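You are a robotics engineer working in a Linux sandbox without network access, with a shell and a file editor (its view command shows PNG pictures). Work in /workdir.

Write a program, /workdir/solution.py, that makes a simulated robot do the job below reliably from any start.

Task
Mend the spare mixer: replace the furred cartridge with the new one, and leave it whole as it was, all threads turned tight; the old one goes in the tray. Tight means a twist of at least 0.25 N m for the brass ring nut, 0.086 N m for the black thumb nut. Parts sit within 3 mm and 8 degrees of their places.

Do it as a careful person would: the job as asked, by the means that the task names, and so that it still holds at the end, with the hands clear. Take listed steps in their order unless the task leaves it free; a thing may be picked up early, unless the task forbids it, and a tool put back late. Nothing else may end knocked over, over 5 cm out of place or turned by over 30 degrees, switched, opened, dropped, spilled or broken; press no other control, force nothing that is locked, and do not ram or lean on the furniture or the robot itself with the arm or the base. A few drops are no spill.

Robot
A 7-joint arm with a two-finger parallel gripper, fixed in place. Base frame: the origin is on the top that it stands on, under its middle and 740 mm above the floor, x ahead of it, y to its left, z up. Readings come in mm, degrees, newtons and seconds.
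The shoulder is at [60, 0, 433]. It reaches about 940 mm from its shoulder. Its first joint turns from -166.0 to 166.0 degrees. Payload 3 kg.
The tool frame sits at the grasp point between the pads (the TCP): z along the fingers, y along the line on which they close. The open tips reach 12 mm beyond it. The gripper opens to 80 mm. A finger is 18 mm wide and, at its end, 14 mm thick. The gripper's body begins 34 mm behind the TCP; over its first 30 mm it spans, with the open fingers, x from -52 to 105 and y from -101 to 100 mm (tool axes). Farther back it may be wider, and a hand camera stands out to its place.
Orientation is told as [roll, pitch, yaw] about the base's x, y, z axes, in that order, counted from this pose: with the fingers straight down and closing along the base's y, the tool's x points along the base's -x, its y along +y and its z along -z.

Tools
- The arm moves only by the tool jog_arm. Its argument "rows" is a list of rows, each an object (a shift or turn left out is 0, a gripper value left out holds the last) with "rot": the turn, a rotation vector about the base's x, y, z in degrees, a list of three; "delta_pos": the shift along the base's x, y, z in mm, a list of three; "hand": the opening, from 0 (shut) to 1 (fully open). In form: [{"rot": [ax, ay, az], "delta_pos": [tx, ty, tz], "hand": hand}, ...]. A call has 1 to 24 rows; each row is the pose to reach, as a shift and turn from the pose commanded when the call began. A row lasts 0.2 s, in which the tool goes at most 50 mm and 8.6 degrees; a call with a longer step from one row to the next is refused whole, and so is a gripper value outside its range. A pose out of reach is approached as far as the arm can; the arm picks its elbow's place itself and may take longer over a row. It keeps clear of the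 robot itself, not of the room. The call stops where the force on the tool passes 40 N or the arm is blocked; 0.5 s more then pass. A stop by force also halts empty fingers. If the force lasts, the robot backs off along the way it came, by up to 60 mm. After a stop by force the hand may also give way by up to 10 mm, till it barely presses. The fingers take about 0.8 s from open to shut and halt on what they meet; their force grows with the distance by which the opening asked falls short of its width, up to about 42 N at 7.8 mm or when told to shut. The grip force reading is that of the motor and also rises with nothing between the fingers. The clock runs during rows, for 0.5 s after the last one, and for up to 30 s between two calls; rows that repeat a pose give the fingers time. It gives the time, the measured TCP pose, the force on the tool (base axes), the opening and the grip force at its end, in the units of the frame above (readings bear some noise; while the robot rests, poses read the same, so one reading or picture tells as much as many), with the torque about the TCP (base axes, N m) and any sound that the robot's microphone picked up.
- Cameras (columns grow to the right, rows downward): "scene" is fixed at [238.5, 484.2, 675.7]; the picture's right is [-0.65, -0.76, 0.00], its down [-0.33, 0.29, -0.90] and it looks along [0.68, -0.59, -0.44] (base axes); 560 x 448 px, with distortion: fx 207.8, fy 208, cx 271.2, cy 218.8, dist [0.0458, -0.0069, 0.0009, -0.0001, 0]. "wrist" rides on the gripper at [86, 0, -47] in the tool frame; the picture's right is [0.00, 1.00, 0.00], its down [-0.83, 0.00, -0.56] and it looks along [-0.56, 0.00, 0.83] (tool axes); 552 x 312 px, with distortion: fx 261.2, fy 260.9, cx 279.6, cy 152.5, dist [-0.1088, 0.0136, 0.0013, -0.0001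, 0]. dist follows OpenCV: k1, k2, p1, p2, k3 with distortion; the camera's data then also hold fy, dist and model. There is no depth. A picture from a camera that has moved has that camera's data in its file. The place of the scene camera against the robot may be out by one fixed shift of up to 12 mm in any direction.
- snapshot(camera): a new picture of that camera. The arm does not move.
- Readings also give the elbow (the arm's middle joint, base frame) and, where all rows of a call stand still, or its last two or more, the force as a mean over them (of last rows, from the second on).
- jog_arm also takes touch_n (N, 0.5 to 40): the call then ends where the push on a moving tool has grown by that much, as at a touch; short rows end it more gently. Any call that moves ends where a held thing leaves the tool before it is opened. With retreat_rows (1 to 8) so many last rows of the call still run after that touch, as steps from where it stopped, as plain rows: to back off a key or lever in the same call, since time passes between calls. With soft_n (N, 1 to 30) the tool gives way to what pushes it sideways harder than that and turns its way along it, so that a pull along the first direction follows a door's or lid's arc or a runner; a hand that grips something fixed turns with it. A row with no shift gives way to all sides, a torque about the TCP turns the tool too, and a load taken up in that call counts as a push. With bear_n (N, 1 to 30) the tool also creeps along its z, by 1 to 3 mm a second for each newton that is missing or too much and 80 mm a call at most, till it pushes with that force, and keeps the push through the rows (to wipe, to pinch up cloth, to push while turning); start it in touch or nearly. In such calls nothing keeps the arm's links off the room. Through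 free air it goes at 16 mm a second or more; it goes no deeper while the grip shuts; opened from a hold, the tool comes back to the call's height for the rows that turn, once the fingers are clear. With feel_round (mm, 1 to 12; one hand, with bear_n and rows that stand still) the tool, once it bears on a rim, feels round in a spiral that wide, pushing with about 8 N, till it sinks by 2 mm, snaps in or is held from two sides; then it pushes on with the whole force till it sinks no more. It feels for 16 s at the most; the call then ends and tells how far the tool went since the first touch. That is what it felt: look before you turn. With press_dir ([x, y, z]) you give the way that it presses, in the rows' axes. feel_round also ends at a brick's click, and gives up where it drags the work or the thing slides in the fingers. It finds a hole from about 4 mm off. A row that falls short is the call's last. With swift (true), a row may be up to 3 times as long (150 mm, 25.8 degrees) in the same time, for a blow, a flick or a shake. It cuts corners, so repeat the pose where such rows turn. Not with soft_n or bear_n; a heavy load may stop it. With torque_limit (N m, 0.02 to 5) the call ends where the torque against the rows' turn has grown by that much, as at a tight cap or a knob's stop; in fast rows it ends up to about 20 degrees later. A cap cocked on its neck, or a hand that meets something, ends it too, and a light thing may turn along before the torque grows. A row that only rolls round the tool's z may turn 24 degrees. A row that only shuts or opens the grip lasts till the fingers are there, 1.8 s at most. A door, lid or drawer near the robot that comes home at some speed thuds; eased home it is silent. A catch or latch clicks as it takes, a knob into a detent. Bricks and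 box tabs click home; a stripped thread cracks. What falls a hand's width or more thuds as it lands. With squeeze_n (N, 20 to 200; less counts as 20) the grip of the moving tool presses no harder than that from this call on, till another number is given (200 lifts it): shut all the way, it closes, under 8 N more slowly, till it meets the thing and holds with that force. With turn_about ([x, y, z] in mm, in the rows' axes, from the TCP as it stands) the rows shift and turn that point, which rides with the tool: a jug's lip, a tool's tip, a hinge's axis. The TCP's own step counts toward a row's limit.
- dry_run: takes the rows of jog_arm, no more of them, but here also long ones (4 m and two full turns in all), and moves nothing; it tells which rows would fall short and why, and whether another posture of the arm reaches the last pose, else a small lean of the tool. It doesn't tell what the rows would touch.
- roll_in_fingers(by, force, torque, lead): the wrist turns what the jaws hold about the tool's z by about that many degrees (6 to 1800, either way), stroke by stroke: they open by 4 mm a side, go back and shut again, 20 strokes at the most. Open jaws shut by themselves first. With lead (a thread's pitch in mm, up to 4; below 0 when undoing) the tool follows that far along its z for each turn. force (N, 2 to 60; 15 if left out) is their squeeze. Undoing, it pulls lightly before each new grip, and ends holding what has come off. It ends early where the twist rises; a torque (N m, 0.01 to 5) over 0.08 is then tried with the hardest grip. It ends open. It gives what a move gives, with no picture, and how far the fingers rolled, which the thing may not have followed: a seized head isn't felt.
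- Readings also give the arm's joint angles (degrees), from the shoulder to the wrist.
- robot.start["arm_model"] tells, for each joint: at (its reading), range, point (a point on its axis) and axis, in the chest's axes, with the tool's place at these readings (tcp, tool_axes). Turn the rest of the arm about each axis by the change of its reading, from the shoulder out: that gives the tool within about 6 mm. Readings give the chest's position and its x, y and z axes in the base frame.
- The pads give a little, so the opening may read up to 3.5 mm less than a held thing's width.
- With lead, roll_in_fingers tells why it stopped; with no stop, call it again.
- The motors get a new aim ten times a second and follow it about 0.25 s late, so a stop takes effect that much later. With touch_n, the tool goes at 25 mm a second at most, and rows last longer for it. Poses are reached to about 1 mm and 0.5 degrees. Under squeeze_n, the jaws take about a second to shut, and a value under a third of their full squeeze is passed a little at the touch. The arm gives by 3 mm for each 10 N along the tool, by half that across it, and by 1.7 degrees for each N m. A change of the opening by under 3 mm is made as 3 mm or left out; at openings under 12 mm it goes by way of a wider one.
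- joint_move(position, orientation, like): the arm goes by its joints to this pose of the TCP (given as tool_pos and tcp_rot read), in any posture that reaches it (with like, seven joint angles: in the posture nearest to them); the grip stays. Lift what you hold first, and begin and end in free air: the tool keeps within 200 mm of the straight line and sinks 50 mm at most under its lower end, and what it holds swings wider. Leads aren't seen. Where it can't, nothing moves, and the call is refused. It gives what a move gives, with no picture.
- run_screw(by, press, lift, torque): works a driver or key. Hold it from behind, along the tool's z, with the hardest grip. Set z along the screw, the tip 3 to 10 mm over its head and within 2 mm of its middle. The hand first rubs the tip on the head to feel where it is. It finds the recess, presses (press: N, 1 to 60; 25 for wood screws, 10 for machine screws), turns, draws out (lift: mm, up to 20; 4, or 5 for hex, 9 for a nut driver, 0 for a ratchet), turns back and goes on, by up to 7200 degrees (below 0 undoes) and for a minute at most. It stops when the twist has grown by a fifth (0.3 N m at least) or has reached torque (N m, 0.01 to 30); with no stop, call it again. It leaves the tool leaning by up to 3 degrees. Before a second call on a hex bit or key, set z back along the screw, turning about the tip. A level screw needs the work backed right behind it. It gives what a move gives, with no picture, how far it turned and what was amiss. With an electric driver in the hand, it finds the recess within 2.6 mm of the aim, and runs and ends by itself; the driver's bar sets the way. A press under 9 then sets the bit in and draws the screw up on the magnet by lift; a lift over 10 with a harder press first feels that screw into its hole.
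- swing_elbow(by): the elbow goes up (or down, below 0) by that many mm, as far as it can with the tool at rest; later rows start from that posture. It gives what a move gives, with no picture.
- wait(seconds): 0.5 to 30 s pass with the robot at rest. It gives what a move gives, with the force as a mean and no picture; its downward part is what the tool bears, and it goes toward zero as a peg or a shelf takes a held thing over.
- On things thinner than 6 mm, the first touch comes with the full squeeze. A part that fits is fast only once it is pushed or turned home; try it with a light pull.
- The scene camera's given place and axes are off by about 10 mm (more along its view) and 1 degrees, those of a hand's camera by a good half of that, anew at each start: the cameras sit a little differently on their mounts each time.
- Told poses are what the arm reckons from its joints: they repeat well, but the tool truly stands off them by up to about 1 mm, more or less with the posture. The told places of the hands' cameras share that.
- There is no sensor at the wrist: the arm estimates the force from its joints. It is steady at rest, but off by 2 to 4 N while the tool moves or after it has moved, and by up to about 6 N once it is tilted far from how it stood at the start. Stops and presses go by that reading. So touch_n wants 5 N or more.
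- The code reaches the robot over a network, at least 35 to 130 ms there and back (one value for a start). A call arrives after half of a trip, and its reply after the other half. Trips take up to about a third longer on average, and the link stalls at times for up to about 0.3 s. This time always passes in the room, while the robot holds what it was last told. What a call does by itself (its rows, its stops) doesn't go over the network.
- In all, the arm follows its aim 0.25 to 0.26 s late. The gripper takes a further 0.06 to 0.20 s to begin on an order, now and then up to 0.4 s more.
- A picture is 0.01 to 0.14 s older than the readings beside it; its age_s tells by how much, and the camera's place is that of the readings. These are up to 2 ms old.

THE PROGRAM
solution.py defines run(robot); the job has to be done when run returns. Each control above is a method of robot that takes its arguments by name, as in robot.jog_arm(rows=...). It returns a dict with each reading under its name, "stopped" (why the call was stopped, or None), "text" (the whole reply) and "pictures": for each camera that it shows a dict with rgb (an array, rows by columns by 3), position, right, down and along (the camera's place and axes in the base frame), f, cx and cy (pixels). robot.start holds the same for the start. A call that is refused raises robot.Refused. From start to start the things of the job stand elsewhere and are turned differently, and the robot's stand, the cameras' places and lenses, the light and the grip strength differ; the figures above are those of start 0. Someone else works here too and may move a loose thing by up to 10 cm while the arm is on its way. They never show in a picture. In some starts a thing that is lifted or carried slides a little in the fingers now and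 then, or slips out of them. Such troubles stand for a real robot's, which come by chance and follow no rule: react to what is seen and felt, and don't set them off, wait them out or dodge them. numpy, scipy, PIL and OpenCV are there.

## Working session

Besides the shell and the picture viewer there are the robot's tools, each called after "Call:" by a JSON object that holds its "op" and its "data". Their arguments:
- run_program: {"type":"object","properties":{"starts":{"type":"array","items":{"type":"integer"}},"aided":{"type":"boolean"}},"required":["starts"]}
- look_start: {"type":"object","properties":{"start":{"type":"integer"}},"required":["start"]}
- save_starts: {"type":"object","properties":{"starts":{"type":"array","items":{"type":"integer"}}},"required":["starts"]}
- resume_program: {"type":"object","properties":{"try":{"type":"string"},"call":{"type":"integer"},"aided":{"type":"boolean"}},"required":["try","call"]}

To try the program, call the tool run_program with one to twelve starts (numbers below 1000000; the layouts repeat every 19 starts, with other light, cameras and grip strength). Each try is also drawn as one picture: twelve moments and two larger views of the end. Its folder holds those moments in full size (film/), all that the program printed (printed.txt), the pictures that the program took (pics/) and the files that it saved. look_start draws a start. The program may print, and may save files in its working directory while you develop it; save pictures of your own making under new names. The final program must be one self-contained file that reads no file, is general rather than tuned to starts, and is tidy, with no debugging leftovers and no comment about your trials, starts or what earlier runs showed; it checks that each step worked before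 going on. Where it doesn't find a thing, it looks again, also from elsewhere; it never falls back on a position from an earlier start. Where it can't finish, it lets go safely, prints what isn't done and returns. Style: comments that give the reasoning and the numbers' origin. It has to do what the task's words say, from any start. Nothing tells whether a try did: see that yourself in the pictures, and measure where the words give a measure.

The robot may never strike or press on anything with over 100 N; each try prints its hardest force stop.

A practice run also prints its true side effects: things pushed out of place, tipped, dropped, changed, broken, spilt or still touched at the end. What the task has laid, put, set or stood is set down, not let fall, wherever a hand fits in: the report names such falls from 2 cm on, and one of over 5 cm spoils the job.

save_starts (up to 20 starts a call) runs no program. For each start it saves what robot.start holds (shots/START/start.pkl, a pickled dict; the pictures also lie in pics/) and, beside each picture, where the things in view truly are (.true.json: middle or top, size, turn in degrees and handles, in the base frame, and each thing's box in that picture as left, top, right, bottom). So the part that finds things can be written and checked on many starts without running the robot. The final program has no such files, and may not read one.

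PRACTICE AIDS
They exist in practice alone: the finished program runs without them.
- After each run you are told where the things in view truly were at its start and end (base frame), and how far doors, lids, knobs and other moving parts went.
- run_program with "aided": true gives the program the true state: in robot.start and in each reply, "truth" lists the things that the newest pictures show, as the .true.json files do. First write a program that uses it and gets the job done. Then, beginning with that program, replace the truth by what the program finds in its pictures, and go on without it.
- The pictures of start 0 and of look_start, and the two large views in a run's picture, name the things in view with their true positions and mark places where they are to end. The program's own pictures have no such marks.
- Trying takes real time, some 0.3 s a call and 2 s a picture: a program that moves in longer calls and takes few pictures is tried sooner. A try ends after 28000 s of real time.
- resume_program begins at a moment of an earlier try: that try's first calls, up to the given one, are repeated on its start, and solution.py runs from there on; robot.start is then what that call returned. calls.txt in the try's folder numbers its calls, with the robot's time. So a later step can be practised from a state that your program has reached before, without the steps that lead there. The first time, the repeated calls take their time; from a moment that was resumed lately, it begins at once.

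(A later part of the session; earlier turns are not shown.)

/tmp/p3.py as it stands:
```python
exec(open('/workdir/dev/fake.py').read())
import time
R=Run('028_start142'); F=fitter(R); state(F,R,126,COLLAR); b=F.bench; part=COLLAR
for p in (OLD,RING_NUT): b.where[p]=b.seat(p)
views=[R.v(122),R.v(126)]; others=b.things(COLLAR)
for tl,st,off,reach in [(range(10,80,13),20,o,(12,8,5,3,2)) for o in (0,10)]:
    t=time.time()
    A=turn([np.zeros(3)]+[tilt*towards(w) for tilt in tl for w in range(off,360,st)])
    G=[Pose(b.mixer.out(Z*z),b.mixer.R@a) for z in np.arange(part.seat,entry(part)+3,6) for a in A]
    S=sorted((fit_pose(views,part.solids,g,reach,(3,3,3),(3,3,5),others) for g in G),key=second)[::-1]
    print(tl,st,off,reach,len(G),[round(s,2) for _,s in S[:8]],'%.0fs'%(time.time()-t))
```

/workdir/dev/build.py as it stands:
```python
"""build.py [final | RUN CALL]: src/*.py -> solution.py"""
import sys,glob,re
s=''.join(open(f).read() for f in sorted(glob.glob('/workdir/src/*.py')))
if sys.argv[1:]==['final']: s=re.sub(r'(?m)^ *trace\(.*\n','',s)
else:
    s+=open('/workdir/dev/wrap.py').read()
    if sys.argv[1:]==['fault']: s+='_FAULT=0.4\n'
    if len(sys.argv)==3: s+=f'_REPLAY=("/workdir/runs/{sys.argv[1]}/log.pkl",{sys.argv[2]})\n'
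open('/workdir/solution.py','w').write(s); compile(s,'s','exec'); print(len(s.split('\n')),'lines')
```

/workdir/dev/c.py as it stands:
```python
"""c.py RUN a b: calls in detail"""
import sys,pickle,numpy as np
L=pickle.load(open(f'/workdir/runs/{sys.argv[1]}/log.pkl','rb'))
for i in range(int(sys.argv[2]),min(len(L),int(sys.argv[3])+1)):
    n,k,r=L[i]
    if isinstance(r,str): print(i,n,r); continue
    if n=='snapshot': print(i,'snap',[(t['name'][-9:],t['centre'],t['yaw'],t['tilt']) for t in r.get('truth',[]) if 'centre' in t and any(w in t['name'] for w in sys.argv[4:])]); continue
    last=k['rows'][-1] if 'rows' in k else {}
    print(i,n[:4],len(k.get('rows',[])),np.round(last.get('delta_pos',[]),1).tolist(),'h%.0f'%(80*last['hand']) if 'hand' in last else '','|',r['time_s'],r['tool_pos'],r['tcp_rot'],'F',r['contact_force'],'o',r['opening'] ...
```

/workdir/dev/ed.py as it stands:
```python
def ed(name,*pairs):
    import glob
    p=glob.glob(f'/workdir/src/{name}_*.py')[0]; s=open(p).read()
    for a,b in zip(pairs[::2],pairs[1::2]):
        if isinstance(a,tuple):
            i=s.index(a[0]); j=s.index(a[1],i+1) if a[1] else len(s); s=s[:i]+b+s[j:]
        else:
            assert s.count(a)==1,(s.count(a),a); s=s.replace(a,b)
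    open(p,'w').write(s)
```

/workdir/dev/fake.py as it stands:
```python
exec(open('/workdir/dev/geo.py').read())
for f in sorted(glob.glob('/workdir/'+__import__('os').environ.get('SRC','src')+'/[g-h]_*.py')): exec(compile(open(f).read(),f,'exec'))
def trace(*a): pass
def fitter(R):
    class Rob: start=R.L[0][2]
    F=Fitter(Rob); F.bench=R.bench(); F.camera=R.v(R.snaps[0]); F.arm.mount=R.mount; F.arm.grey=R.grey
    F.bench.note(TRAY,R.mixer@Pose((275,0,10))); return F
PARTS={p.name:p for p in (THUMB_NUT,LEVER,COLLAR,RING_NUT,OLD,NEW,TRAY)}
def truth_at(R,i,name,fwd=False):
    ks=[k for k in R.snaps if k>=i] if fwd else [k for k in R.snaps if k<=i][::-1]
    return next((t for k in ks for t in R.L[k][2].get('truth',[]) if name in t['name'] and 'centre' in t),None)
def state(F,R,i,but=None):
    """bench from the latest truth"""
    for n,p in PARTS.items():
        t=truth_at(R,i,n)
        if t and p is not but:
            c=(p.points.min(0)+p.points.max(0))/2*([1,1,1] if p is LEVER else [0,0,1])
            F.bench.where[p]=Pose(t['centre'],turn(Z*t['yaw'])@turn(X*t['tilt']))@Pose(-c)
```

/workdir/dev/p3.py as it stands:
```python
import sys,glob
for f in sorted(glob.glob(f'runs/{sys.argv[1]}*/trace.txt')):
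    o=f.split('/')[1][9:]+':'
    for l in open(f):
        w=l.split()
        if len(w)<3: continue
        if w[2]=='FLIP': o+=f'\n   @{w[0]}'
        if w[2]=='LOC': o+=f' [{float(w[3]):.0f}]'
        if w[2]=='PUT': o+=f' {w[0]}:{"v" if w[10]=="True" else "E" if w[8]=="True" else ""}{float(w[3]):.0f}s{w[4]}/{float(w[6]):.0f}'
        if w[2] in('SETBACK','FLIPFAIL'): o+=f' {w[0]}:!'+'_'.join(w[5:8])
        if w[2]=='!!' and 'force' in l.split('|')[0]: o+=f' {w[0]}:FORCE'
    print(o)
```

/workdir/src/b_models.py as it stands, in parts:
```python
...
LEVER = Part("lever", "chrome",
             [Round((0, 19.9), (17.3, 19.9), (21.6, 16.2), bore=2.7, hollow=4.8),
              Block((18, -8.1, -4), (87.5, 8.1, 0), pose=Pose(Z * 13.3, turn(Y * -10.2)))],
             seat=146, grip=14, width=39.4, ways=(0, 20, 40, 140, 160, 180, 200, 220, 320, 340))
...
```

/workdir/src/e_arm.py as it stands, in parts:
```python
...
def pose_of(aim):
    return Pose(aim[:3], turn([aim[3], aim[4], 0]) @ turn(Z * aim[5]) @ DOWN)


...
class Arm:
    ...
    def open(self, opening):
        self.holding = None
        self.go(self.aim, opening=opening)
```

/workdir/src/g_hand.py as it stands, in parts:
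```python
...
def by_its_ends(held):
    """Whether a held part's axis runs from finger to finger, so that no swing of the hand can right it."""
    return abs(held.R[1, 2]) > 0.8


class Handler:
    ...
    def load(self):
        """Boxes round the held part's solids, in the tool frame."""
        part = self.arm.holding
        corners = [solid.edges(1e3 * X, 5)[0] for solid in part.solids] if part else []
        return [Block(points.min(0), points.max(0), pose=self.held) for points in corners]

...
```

Call:
{"op": "run_program", "data": {"starts": [1042,1043,1046,1048,1050,1052,1054,1057,1058,1059,1070,1066], "aided": true}}

```text
start 1042: the program ran to its end; ended at 914 s after 312 calls; force stops 0; side effects: mixer lever on the floor; picture: runs/060_start1042/film.png
truly, at the start (base frame, mm): new cartridge middle [233.0, 566.0, 50.0], turned 84.0 degrees; chrome tap lever middle [240.0, 403.0, 161.0], turned 90.0 degrees; chrome collar middle [240.0, 370.0, 127.0], turned 90.0 degrees; black thumb nut middle [240.0, 370.0, 174.0], turned 90.0 degrees; tray top [240.0, 645.0, 14.0], turned 90.0 degrees; spare mixer middle [240.0, 401.0, 67.0], turned 90.0 degrees; tap parts board middle [240.0, 400.0, 5.0], turned 90.0 degrees
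truly, at the end (base frame, mm): new cartridge middle [233.0, 566.0, 50.0], turned 84.0 degrees; black thumb nut middle [234.0, 266.0, 17.0], turned 93.0 degrees; tray top [240.0, 645.0, 14.0], turned 90.0 degrees; spare mixer middle [240.0, 401.0, 67.0], turned 90.0 degrees; tap parts board middle [240.0, 400.0, 5.0], turned 90.0 degrees; tray middle [240.0, 645.0, 24.0], turned 90.0 degrees
ready 0
ready 1
n.py", line 2154, in _run
    arm.open(WIDE); F.let_go(); F.locate(LEVER)
                                ~~~~~~~~^^^^^^^
  File "solution.py", line 2135, in locate
    p = loc(part); trace('LOC', p.tilt, B.board.into(p.p), p.R[2, 0]); return p
  File "solution.py", line 1314, in locate
    raise Trouble(f"the {part.name} is nowhere to be seen")
<run_path>.Trouble: the lever is nowhere to be seen

312 914s END cpu 394.72

start 1043: the program ran to its end; ended at 832 s after 344 calls; force stops 2, the hardest at 40 N; side effects: none; picture: runs/060_start1043/film.png
truly, at the start (base frame, mm): new cartridge middle [359.0, 694.0, 40.0], turned 148.0 degrees; chrome tap lever middle [240.0, 503.0, 161.0], turned 90.0 degrees; chrome collar middle [240.0, 470.0, 127.0], turned 90.0 degrees; black thumb nut middle [240.0, 470.0, 174.0], turned 90.0 degrees; tray top [240.0, 745.0, 14.0], turned 90.0 degrees; spare mixer middle [240.0, 501.0, 67.0], turned 90.0 degrees; tap parts board middle [240.0, 500.0, 5.0], turned 90.0 degrees
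truly, at the end (base frame, mm): chrome tap lever middle [245.0, 278.0, 25.0], turned 172.0 degrees; black thumb nut middle [302.0, 314.0, 17.0], turned 61.0 degrees; spare mixer middle [240.0, 501.0, 67.0], turned 90.0 degrees; tap parts board middle [240.0, 500.0, 5.0], turned 90.0 degrees; tap leaflet middle [-44.0, 538.0, 133.0], turned 98.0 degrees
ready 0
ready 1
ready 2
ready 3
344 832s END cpu 258.60

start 1046: the program ran to its end; ended at 705 s after 291 calls; force stops 1, the hardest at 40 N; side effects: none; picture: runs/060_start1046/film.png
truly, at the start (base frame, mm): new cartridge middle [441.0, 551.0, 17.0], turned 97.0 degrees; chrome tap lever middle [290.0, 453.0, 161.0], turned 90.0 degrees; chrome collar middle [290.0, 420.0, 127.0], turned 90.0 degrees; tray top [290.0, 695.0, 14.0], turned 90.0 degrees
truly, at the end (base frame, mm): chrome tap lever middle [350.0, 223.0, 25.0], turned -19.0 degrees; black thumb nut middle [358.0, 267.0, 17.0], turned 71.0 degrees; spare mixer middle [290.0, 451.0, 67.0], turned 90.0 degrees; tap parts board middle [290.0, 450.0, 5.0], turned 90.0 degrees; tap leaflet middle [9.0, 550.0, 133.0], turned 89.0 degrees
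ready 0
Setback: the fingers met something over the lever.
ready 1
ready 2
ready 3
291 705s END cpu 244.28

start 1048: the program ran to its end; ended at 858 s after 340 calls; force stops 0; side effects: none; picture: runs/060_start1048/film.png
truly, at the start (base frame, mm): new cartridge middle [425.0, 528.0, 40.0], turned 115.0 degrees; chrome tap lever middle [290.0, 403.0, 161.0], turned 90.0 degrees; chrome collar middle [290.0, 370.0, 127.0], turned 90.0 degrees; black thumb nut middle [290.0, 370.0, 174.0], turned 90.0 degrees; tray top [290.0, 645.0, 14.0], turned 90.0 degrees; spare mixer middle [290.0, 401.0, 67.0], turned 90.0 degrees; tap leaflet middle [-61.0, 491.0, 133.0], turned 80.0 degrees
truly, at the end (base frame, mm): new cartridge middle [425.0, 528.0, 40.0], turned 115.0 degrees; chrome tap lever middle [282.0, 192.0, 25.0], turned -175.0 degrees; brass ring nut middle [290.0, 370.0, 125.0], turned 90.0 degrees; chrome collar middle [290.0, 370.0, 127.0], turned 90.0 degrees; furred cartridge middle [290.0, 372.0, 135.0], turned 90.0 degrees; spare mixer middle [290.0, 401.0, 67.0], turned 90.0 degrees; tap parts board middle [290.0, 400.0, 5.0], turned 90.0 degrees
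ready 0
ready 1
ready 2
ready 3
340 858s END cpu 291.90

start 1050: the program ran to its end; ended at 880 s after 360 calls; force stops 0; side effects: none; picture: runs/060_start1050/film.png
truly, at the start (base frame, mm): new cartridge middle [244.0, 440.0, 50.0], turned 68.0 degrees; chrome tap lever middle [340.0, 453.0, 161.0], turned 90.0 degrees; chrome collar middle [340.0, 420.0, 127.0], turned 90.0 degrees; black thumb nut middle [340.0, 420.0, 174.0], turned 90.0 degrees; tray top [340.0, 695.0, 14.0], turned 90.0 degrees; spare mixer middle [340.0, 451.0, 67.0], turned 90.0 degrees; tap parts board middle [340.0, 450.0, 5.0], turned 90.0 degrees
truly, at the end (base frame, mm): new cartridge middle [244.0, 440.0, 50.0], turned 68.0 degrees; chrome tap lever middle [278.0, 240.0, 25.0], turned -147.0 degrees; black thumb nut middle [401.0, 256.0, 17.0], turned 55.0 degrees; spare mixer middle [340.0, 451.0, 67.0], turned 90.0 degrees; tap parts board middle [340.0, 450.0, 5.0], turned 90.0 degrees; tap leaflet middle [-20.0, 458.0, 133.0], turned 72.0 degrees
ready 0
ready 1
ready 2
ready 3
360 880s END cpu 306.95

start 1052: the program ran to its end; ended at 696 s after 278 calls; force stops 0; side effects: none; picture: runs/060_start1052/film.png
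truly, at the start (base frame, mm): new cartridge middle [252.0, 637.0, 50.0], turned 29.0 degrees; chrome tap lever middle [190.0, 503.0, 161.0], turned 90.0 degrees; chrome collar middle [190.0, 470.0, 127.0], turned 90.0 degrees; black thumb nut middle [190.0, 470.0, 174.0], turned 90.0 degrees; tray top [190.0, 745.0, 14.0], turned 90.0 degrees; spare mixer middle [190.0, 501.0, 67.0], turned 90.0 degrees
truly, at the end (base frame, mm): new cartridge middle [252.0, 637.0, 50.0], turned 29.0 degrees; chrome tap lever middle [158.0, 353.0, 25.0], turned -57.0 degrees; chrome collar middle [190.0, 470.0, 127.0], turned 90.0 degrees; black thumb nut middle [115.0, 639.0, 17.0], turned 57.0 degrees; furred cartridge middle [190.0, 471.0, 135.0], turned 90.0 degrees; tray top [190.0, 745.0, 14.0], turned 90.0 degrees; spare mixer middle [190.0, 501.0, 67.0], turned 90.0 degrees; tap parts board middle [190.0, 500.0, 5.0], turned 90.0 degrees; tap leaflet middle [-200.0, 552.0, 133.0], turned 93.0 degrees; tray middle [190.0, 745.0, 24.0], turned 90.0 degrees
ready 0
ready 1
ready 2
ready 3
278 696s END cpu 250.65

start 1054: the program ran to its end; ended at 952 s after 335 calls; force stops 0; side effects: none; picture: runs/060_start1054/film.png
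truly, at the start (base frame, mm): new cartridge middle [137.0, 584.0, 50.0], turned -155.0 degrees; chrome tap lever middle [140.0, 453.0, 161.0], turned 90.0 degrees; chrome collar middle [140.0, 420.0, 127.0], turned 90.0 degrees; black thumb nut middle [140.0, 420.0, 174.0], turned 90.0 degrees; tray top [140.0, 695.0, 14.0], turned 90.0 degrees; tap leaflet middle [-243.0, 429.0, 133.0], turned 75.0 degrees; spare mixer middle [140.0, 451.0, 67.0], turned 90.0 degrees
truly, at the end (base frame, mm): new cartridge middle [137.0, 585.0, 50.0], turned -155.0 degrees; chrome tap lever middle [-17.0, 327.0, 15.0], turned -69.0 degrees; chrome collar middle [140.0, 420.0, 127.0], turned 90.0 degrees; black thumb nut middle [-23.0, 387.0, 7.0], turned 28.0 degrees; furred cartridge middle [140.0, 422.0, 135.0], turned 90.0 degrees; tray top [140.0, 695.0, 14.0], turned 90.0 degrees; tap leaflet middle [-243.0, 429.0, 133.0], turned 75.0 degrees; spare mixer middle [140.0, 452.0, 67.0], turned 90.0 degrees; tap parts board middle [140.0, 450.0, 5.0], turned 90.0 degrees; tray middle [140.0, 695.0, 24.0], turned 90.0 degrees
ready 0
ready 1
ready 2
Setback: the lever has slipped out of the fingers.
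Setback: the fingers met something over the lever.
Setback: the fingers met something over the lever.
Setback: the lever has slipped out of the fingers.
Setback: the hand was stopped on its way.
ready 3
335 952s END cpu 401.03

start 1057: the program ran to its end; ended at 707 s after 288 calls; force stops 0; side effects: none; picture: runs/060_start1057/film.png
truly, at the start (base frame, mm): new cartridge middle [439.0, 595.0, 16.0], turned 86.0 degrees; chrome tap lever middle [290.0, 453.0, 161.0], turned 90.0 degrees; chrome collar middle [290.0, 420.0, 127.0], turned 90.0 degrees; black thumb nut middle [290.0, 420.0, 174.0], turned 90.0 degrees; tray top [310.0, 694.0, 14.0], turned -23.0 degrees
truly, at the end (base frame, mm): new cartridge middle [439.0, 595.0, 16.0], turned 86.0 degrees; chrome tap lever middle [431.0, 334.0, 15.0], turned 130.0 degrees; chrome collar middle [290.0, 420.0, 127.0], turned 90.0 degrees; black thumb nut middle [342.0, 261.0, 19.0], turned 18.0 degrees; furred cartridge middle [290.0, 421.0, 135.0], turned 90.0 degrees; tray top [310.0, 694.0, 14.0], turned -23.0 degrees; spare mixer middle [290.0, 451.0, 67.0], turned 90.0 degrees; tap parts board middle [290.0, 450.0, 5.0], turned 90.0 degrees; tray middle [310.0, 694.0, 24.0], turned -23.0 degrees
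Setback: the thumb nut has slipped out of the fingers.
Setback: the lever has slipped out of the fingers.
ready 0
Setback: the lever has slipped out of the fingers.
ready 1
ready 2
ready 3
288 707s END cpu 224.40

start 1058: the program ran to its end; ended at 423 s after 208 calls; force stops 0; side effects: mixer lever is still touched; picture: runs/060_start1058/film.png
truly, at the start (base frame, mm): new cartridge middle [571.0, 394.0, 40.0], turned -156.0 degrees; chrome tap lever middle [349.0, 363.0, 161.0], turned 45.0 degrees; chrome collar middle [325.0, 339.0, 127.0], turned 45.0 degrees; black thumb nut middle [325.0, 339.0, 174.0], turned 45.0 degrees; tray top [520.0, 534.0, 14.0], turned 45.0 degrees; spare mixer middle [347.0, 362.0, 67.0], turned 45.0 degrees; tap parts board middle [346.0, 361.0, 5.0], turned 45.0 degrees
truly, at the end (base frame, mm): new cartridge middle [571.0, 394.0, 40.0], turned -156.0 degrees; chrome tap lever middle [89.0, 378.0, 117.0], turned -161.0 degrees; chrome collar middle [325.0, 339.0, 127.0], turned 45.0 degrees; black thumb nut middle [127.0, 374.0, 7.0], turned -6.0 degrees; furred cartridge middle [326.0, 340.0, 135.0], turned 45.0 degrees; tray top [520.0, 534.0, 14.0], turned 45.0 degrees; spare mixer middle [347.0, 362.0, 67.0], turned 45.0 degrees; tap parts board middle [346.0, 361.0, 5.0], turned 45.0 degrees; tap leaflet middle [192.0, 702.0, 133.0], turned 62.0 degrees; tray middle [520.0, 534.0, 24.0], turned 45.0 degrees
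truly, parts that move: entrance handle turns from 0 (shut) to 35 (open) degrees: -0 at the start, -0 to -0 on the way, -0 at the end
ready 0
put_down(self.free_spots())
    ~~~~~~~~~~~~~^^^^^^^^^^^^^^^^^^^
  File "solution.py", line 2133, in put
    down(*a, **k)
    ~~~~^^^^^^^^^
  File "solution.py", line 1675, in put_down
    self.travel(raised(aim, 45))
    ~~~~~~~~~~~^^^^^^^^^^^^^^^^^
  File "solution.py", line 1432, in travel
    raise Setback("the hand was stopped on its way")
<run_path>.Setback: the hand was stopped on its way

208 423s END cpu 109.59

start 1059: the program ran to its end; ended at 890 s after 363 calls; force stops 0; side effects: none; picture: runs/060_start1059/film.png
truly, at the start (base frame, mm): new cartridge middle [681.0, 216.0, 50.0], turned 105.0 degrees; chrome tap lever middle [526.0, 186.0, 161.0], turned 45.0 degrees; chrome collar middle [502.0, 163.0, 127.0], turned 45.0 degrees; black thumb nut middle [502.0, 163.0, 174.0], turned 45.0 degrees; tray top [696.0, 357.0, 14.0], turned 45.0 degrees; spare mixer middle [524.0, 185.0, 67.0], turned 45.0 degrees; tap parts board middle [523.0, 184.0, 5.0], turned 45.0 degrees; tap leaflet middle [238.0, 439.0, 133.0], turned 59.0 degrees
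truly, at the end (base frame, mm): new cartridge middle [681.0, 216.0, 50.0], turned 105.0 degrees; chrome tap lever middle [407.0, 310.0, 15.0], turned -146.0 degrees; chrome collar middle [502.0, 163.0, 127.0], turned 45.0 degrees; black thumb nut middle [431.0, 7.0, 17.0], turned 22.0 degrees; furred cartridge middle [503.0, 164.0, 135.0], turned 45.0 degrees; tray top [696.0, 357.0, 14.0], turned 45.0 degrees; spare mixer middle [524.0, 185.0, 67.0], turned 45.0 degrees; tap parts board middle [523.0, 184.0, 5.0], turned 45.0 degrees; tap leaflet middle [238.0, 439.0, 133.0], turned 59.0 degrees; tray middle [696.0, 357.0, 24.0], turned 45.0 degrees
Setback: the lever isn't where it was.
ready 0
ready 1
ready 2
ready 3
363 890s END cpu 311.86

start 1070: the program ran to its end; ended at 1318 s after 479 calls; force stops 0; side effects: none; picture: runs/060_start1070/film.png
truly, at the start (base frame, mm): new cartridge middle [345.0, 637.0, 50.0], turned 27.0 degrees; chrome tap lever middle [340.0, 503.0, 161.0], turned 90.0 degrees; chrome collar middle [340.0, 470.0, 127.0], turned 90.0 degrees; black thumb nut middle [340.0, 470.0, 174.0], turned 90.0 degrees; tray top [340.0, 745.0, 14.0], turned 90.0 degrees; spare mixer middle [340.0, 501.0, 67.0], turned 90.0 degrees
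truly, at the end (base frame, mm): new cartridge middle [345.0, 637.0, 50.0], turned 27.0 degrees; chrome tap lever middle [344.0, 318.0, 25.0], turned 117.0 degrees; chrome collar middle [340.0, 470.0, 127.0], turned 90.0 degrees; black thumb nut middle [404.0, 306.0, 17.0], turned 74.0 degrees; furred cartridge middle [340.0, 471.0, 135.0], turned 90.0 degrees; tray top [340.0, 745.0, 14.0], turned 90.0 degrees; spare mixer middle [340.0, 501.0, 67.0], turned 90.0 degrees; tap parts board middle [340.0, 500.0, 5.0], turned 90.0 degrees; tap leaflet middle [65.0, 443.0, 133.0], turned 94.0 degrees
Setback: the thumb nut has slipped out of the fingers.
Setback: the lever has slipped out of the fingers.
ready 0
Setback: the hand was stopped on its way.
ready 1
Setback: the fingers missed the lever.
Setback: the fingers met something over the lever.
ready 2
Traceback (most recent call last):
  File "solution.py", line 2119, in run
    try: _run(_Proxy(robot,old))
         ~~~~^^^^^^^^^^^^^^^^^^^
  File "solution.py", line 2142, in _run
    aim = next(a for a in sorted(opts, key=gain, reverse=True) if F.gets_to(a, width + PLAY, obs) and not arm.joints.awkward(a))
StopIteration

479 1318s END cpu 512.30

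start 1066: the program ran to its end; ended at 787 s after 298 calls; force stops 0; side effects: none; picture: runs/060_start1066/film.png
truly, at the start (base frame, mm): new cartridge middle [361.0, 598.0, 40.0], turned 49.0 degrees; chrome tap lever middle [240.0, 503.0, 161.0], turned 90.0 degrees; chrome collar middle [240.0, 470.0, 127.0], turned 90.0 degrees; black thumb nut middle [240.0, 470.0, 174.0], turned 90.0 degrees; tray top [240.0, 745.0, 14.0], turned 90.0 degrees; spare mixer middle [240.0, 501.0, 67.0], turned 90.0 degrees; tap parts board middle [240.0, 500.0, 5.0], turned 90.0 degrees
truly, at the end (base frame, mm): new cartridge middle [361.0, 598.0, 40.0], turned 49.0 degrees; chrome tap lever middle [80.0, 544.0, 15.0], turned -85.0 degrees; chrome collar middle [240.0, 470.0, 127.0], turned 90.0 degrees; black thumb nut middle [301.0, 310.0, 17.0], turned 64.0 degrees; furred cartridge middle [240.0, 471.0, 135.0], turned 90.0 degrees; tray top [240.0, 745.0, 14.0], turned 90.0 degrees; spare mixer middle [240.0, 501.0, 67.0], turned 90.0 degrees; tap parts board middle [240.0, 500.0, 5.0], turned 90.0 degrees; tray middle [240.0, 745.0, 24.0], turned 90.0 degrees; tap leaflet middle [-146.0, 555.0, 133.0], turned 103.0 degrees
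ready 0
ready 1
ready 2
ready 3
298 787s END cpu 294.92
```

```bash
cd /workdir && cp old/final_057.py solution.py; python dev/p3.py 060; grep 'passed its limit' runs/060_start*/trace.txt | cut -c1-200
```

```text
1042:
   @107 [175] 131:v73s-54/19 [0]
   @166 [169] 187:v85s-58/19 [0]
   @223
1043:
   @113 [90] 135:E90s0/0 [0] [0]
   @183 [168] 206:v83s-60/0 [0]
   @242 [175] 263:v72s-56/0 [0]
   @300 [163] 323:v88s-60/19 [0]
1046:
   @105 [174] 124:v73s-56/0 [0]
   @158 [175] 177:!met_something_over [173] 202:v87s72/20 [0] 229:!has_slipped_out [0]
   @252 [169] 273:v92s72/39 [0]
1048:
   @110 [161] 131:v83s-56/20 [172] 165:v74s-56/19 [0]
   @199 [161] 217:v86s-62/0 [0]
   @250 [167] 269:v96s72/19 [0]
   @302 [174] 322:v73s-56/0 [0]
1050:
   @102 [170] 122:v80s-58/0 [0]
   @157 [175] 178:176s-10/40 [5] 201:0s2/20 [175] 228:v79s-58/20 [0]
   @265 [168] 286:v84s-60/20 [0]
   @320 [175] 339:v74s-54/20 [0]
1052:
   @107 [167] 129:v84s-58/19 [0]
   @165 [169] 183:v83s-60/0 [0]
   @218 [169] 236:v87s-52/39 [0] 268:!has_slipped_out [0]
1054: 101:!met_something_over [0]
   @128 [0] 152:!has_slipped_out [0]
   @181 [168] 203:v95s72/39 204:!has_slipped_out [150] [159] 243:!met_something_over [157] 267:!met_something_over [156] [172] 303:v91s72/20 308:!has_slipped_out 327:!was_stopped_on [0]
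1057: 64:!nut_has_slipped
   @106 [168] 126:v82s-58/20 134:!has_slipped_out [0]
   @162 [168] 184:v86s-58/20 194:!has_slipped_out [0]
   @221 [169] 242:v87s-52/39 [0]
   @278 [0]
1058:
   @100 [97] 117:E96s0/1 [175] 145:v83s-52/40 [0] 191:!was_stopped_on 192:1s-8/20
1059:
   @105 [178] 122:!isn't_where_it [174] 146:v96s72/0 [0]
   @176 [0] 198:0s36/40 [0]
   @236 [168] 257:v81s-60/0 [0]
   @293 [154] 315:177s24/47 [175] 346:v80s-60/0 [0]
1066:
   @103 [168] 127:v81s-60/0 [0] 159:!has_slipped_out [0]
   @186 [174] 223:v81s-56/20 [0]
   @259 [167] 280:v84s-60/19 [0]
1070: 67:!nut_has_slipped
   @110 [174] 133:v78s-50/40 137:!has_slipped_out [178] 159:v76s-58/0 [0]
   @195 [90] 212:193s60/82 [176] 242:v71s-56/0 259:!was_stopped_on 260:v71s-56/0 [0]
   @302 [114] [171] 343:!missed_the_lever [85] 364:v84s12/1 [89] 410:!met_something_over [89] 432:v89s10/0 [89] 460:E91s0/0 [0]
runs/060_start1043/trace.txt:336 814s !! jog_arm ft_torque: [-0.04, -0.01, 0.09] | stopped in row 1: the force on the tool passed its limit at 40 N (the readings are from after the stop); the commande
```

```bash
cd /workdir; python dev/c.py 060_start1043 330 338 lever | cut -c1-190; python - <<'EOF'
import pickle
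L=pickle.load(open('/workdir/runs/060_start1043/log.pkl','rb'))
last=None
for i,(n,k,r) in enumerate(L):
    if isinstance(r,dict):
        s=[l for l in r.get('text','').split('\n') if l.startswith('stops so')]
        if s and s!=last: print(i,s,r['stopped']); last=s
EOF
echo; python dev/c.py 060_start1046 168 178 lever| cut -c1-190; echo; python dev/c.py 060_start1054 95 102 lever| cut -c1-190; echo; python dev/c.py 060_start1070 243 252 lever| cut -c1-190; echo; python dev/c.py 060_start1057 132 135 lever| cut -c1-190;
```

```text
330 jog_ 11 [63.8, -26.9, 0.0]  | 800.5 [236.1, 299.5, 138.6] [-0.3, -62.1, 143.1] F [-0.7, 0.2, -0.3] o 39.3 28.8  
331 jog_ 1 [0.0, 0.0, 1.4]  | 801.3 [236.1, 299.6, 140.0] [-0.3, -62.1, 143.1] F [0.1, 0.8, -1.4] o 39.3 29.1  
332 snap [('tap lever', [212.0, 303.0, 106.0], -134.0, 86)]
333 jog_ 24 [0.0, 0.0, -46.2]  | 807.4 [236.3, 300.0, 95.7] [0.2, -62.3, 142.8] F [-1.0, 0.3, -1.1] o 39.3 28.8  row 24: the force on the tool changed
334 jog_ 3 [-0.3, -0.1, -5.7]  | 808.5 [236.5, 300.0, 95.8] [0.0, -61.8, 142.5] F [-0.7, 1.0, -1.7] o 39.3 28.6  row 3: the force on the tool changed 
335 jog_ 24 [47.7, -29.1, -71.8]  | 813.1 [281.4, 271.5, 34.3] [-0.5, -6.0, 142.7] F [-3.3, -2.1, 2.3] o 39.1 29.3  row 21: the force on the tool passed 
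336 jog_ 1 [0.0, 0.0, 0.0] h56 | 814.0 [281.7, 271.3, 35.4] [-0.7, -6.1, 142.7] F [0.3, 0.4, 0.6] o 47.0 0.0  row 1: the force on the tool passed i
337 jog_ 4 [3.9, -3.7, 49.7]  | 815.4 [285.0, 267.2, 83.6] [-0.4, -6.1, 142.7] F [0.3, 1.5, -1.5] o 47.0 0.0  
338 jog_ 1 [0.0, 0.0, 0.0] h80 | 816.6 [284.9, 267.1, 84.6] [-0.5, -6.1, 142.7] F [-0.2, 1.5, -1.7] o 79.9 0.1  
335 ['stops so far: 1, the hardest at 40 N'] stopped in row 21: the force on the tool passed its limit at 40 N (the readings are from after the stop); the commanded pose is now the measured one
336 ['stops so far: 2, the hardest at 40 N'] stopped in row 1: the force on the tool passed its limit at 40 N (the readings are from after the stop); the commanded pose is now the measured one

168 snap [('tap lever', [340.0, 253.0, 20.0], 98.0, 175)]
169 jog_ 24 [-9.9, 4.6, 0.0] h80 | 380.8 [371.6, 176.7, 130.0] [0.1, -0.1, -32.8] F [-1.5, -0.6, 1.0] o 79.9 0.1  
170 jog_ 12 [-5.6, 2.6, 0.0] h80 | 383.8 [366.2, 179.4, 130.6] [0.1, 57.1, -61.5] F [-0.1, -1.6, 1.1] o 79.9 0.0  
171 jog_ 2 [0.0, 0.0, -75.1]  | 384.8 [366.1, 179.3, 54.8] [0.3, 57.3, -61.4] F [0.2, -1.0, 1.1] o 79.9 0.0  
172 snap [('tap lever', [340.0, 253.0, 20.0], 98.0, 175)]
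173 jog_ 1 [-5.3, 10.9, -8.2] h80 | 385.6 [359.9, 189.9, 47.0] [0.2, 57.2, -61.6] F [-0.4, -2.0, 1.1] o 79.9 0.0  
174 snap [('tap lever', [340.0, 253.0, 20.0], 98.0, 175)]
175 jog_ 1 [-4.1, 7.3, -5.4] h55 | 386.9 [356.4, 197.3, 41.3] [0.2, 57.2, -61.6] F [-0.1, -1.6, 1.4] o 55.1 0.1  
176 jog_ 8 [-11.9, 22.1, -16.3]  | 389.1 [346.9, 214.8, 29.3] [0.2, 57.1, -61.6] F [0.2, -2.3, 2.2] o 55.1 0.0  row 8: the force on the tool changed 
177 jog_ 2 [-2.4, 4.8, -4.2]  | 390.1 [347.2, 214.7, 28.8] [0.3, 56.7, -61.6] F [-1.1, -2.2, 4.3] o 55.1 0.0  row 2: the force on the tool changed 
178 jog_ 1 [0.0, 0.0, 0.0] h55 | 390.9 [347.2, 214.7, 28.9] [-0.2, 56.8, -62.0] F [-0.8, -1.4, 2.4] o 55.1 0.0  

95 snap [('tap lever', [-42.0, 528.0, 15.0], 120.0, 0)]
96 jog_ 1 [-1.0, 3.6, -14.3] h80 | 205.1 [-23.1, 485.8, 53.7] [0.2, 18.3, -79.7] F [-1.5, -0.1, 1.5] o 80.0 0.0  
97 snap [('tap lever', [-42.0, 528.0, 15.0], 120.0, 0)]
98 jog_ 1 [-0.4, 2.9, -9.5] h55 | 206.5 [-23.6, 489.2, 44.7] [0.2, 18.3, -79.7] F [-0.3, -1.8, 2.3] o 55.0 0.1  
99 jog_ 2 [-0.3, -0.7, 0.0]  | 207.4 [-23.9, 488.4, 44.7] [-0.1, 17.9, -79.8] F [-0.3, -0.4, 3.3] o 55.0 0.0  
100 jog_ 8 [-1.7, 9.1, -28.5]  | 209.7 [-27.7, 497.0, 21.3] [-0.2, 17.8, -79.8] F [0.8, -0.2, 1.9] o 55.0 0.0  row 8: the arm was blocked (forearm o
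101 jog_ 2 [2.2, 0.6, -5.1]  | 210.7 [-28.4, 497.1, 20.7] [-0.2, 17.8, -79.7] F [1.3, -1.0, 0.1] o 55.0 0.0  row 2: the arm was blocked (forearm o
102 jog_ 1 [0.0, 0.0, 0.0] h55 | 211.4 [-28.4, 497.1, 20.7] [-0.2, 17.8, -79.7] F [1.3, -0.8, 0.2] o 55.0 0.0  

243 jog_ 24 [-3.8, 56.2, 65.3]  | 615.3 [336.9, 272.7, 112.7] [0.0, 0.0, 21.0] F [0.2, -0.7, 0.2] o 39.1 38.6  
244 jog_ 24 [-45.7, 27.4, 3.6]  | 619.6 [314.1, 284.0, 111.1] [-0.6, 0.0, 142.5] F [0.9, 0.3, -0.8] o 39.1 38.9  
245 jog_ 7 [30.0, 30.0, 60.0]  | 620.4 [314.9, 286.0, 114.8] [-2.1, -2.9, 142.9] F [1.1, -0.1, -1.6] o 39.1 39.2  
246 jog_ 7 [30.0, 30.0, 60.0]  | 621.2 [315.7, 287.8, 117.3] [-3.8, -6.1, 143.0] F [0.2, -0.5, -0.7] o 39.1 38.6  
247 jog_ 7 [30.0, 30.0, 60.0]  | 622.1 [315.9, 290.0, 121.1] [-5.8, -9.6, 143.2] F [-0.7, -0.6, -0.7] o 39.1 38.8  
248 jog_ 7 [30.0, 30.0, 60.0]  | 622.9 [315.3, 291.2, 122.5] [-6.5, -11.1, 143.4] F [0.4, 1.2, -0.8] o 39.1 38.2  
249 jog_ 7 [30.0, 30.0, 60.0]  | 623.7 [315.2, 291.1, 123.7] [-7.8, -12.5, 143.7] F [-0.8, 0.9, -1.3] o 39.1 38.5  
250 jog_ 7 [30.0, 30.0, 60.0]  | 624.5 [315.3, 292.1, 125.0] [-8.3, -13.8, 143.9] F [0.3, -0.2, -1.0] o 39.1 38.8  
251 joint_move it found no way there; nothing moved
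252 jog_ 10 [-32.1, 12.4, 0.0]  | 626.0 [303.5, 296.5, 123.6] [-8.2, -15.4, 143.8] F [0.0, -0.1, -0.1] o 39.1 38.5  

132 jog_ 1 [0.0, 0.0, -7.2]  | 273.1 [96.9, 425.8, 126.3] [0.3, -58.1, -125.7] F [2.0, -2.4, 0.6] o 40.0 38.1  
133 snap [('tap lever', [101.0, 409.0, 96.0], -54.0, 82)]
134 jog_ 24 [0.0, 0.0, -46.2]  | 278.6 [97.0, 425.8, 83.8] [0.4, -58.1, -125.7] F [3.0, -0.4, 1.0] o 17.6 0.1  row 23: the held thing left the tool;
135 jog_ 1 [0.0, 0.0, 0.0] h56 | 280.0 [97.0, 425.9, 83.9] [0.3, -58.1, -125.7] F [3.0, -0.4, 1.0] o 55.9 0.0  
```

```bash
cd /workdir && python - <<'EOF'
import sys; sys.path.insert(0,'/workdir/dev')
from ed import ed
ed('g','''        limits = np.where((part is LEVER) & (held.R[:, 0] @ ups < -0.3), 108''','''        rolls = part is LEVER and not by_its_ends(held)
        limits = np.where(rolls & (held.R[:, 0] @ ups < -0.3), 108''','''        rest = 176 if part is LEVER and not by_its_ends(held) else 90
''','''        rest = 176 if rolls else 90
''','''        return self.arm.holding is LEVER and (pose_of(aim) @ self.held).R[2, 0] < -0.3
''','''        return self.arm.holding is LEVER and not by_its_ends(self.held) and (pose_of(aim) @ self.held).R[2, 0] < -0.3
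''')
EOF
python dev/build.py final && python dev/lint.py; python dev/build.py fault;  df -h /workdir | tail -1
```

```text
2049 lines
unused def run
unused local edges eye
undefined set()
2126 lines
/dev/vda        252G  9.8G   72G  12% /
```

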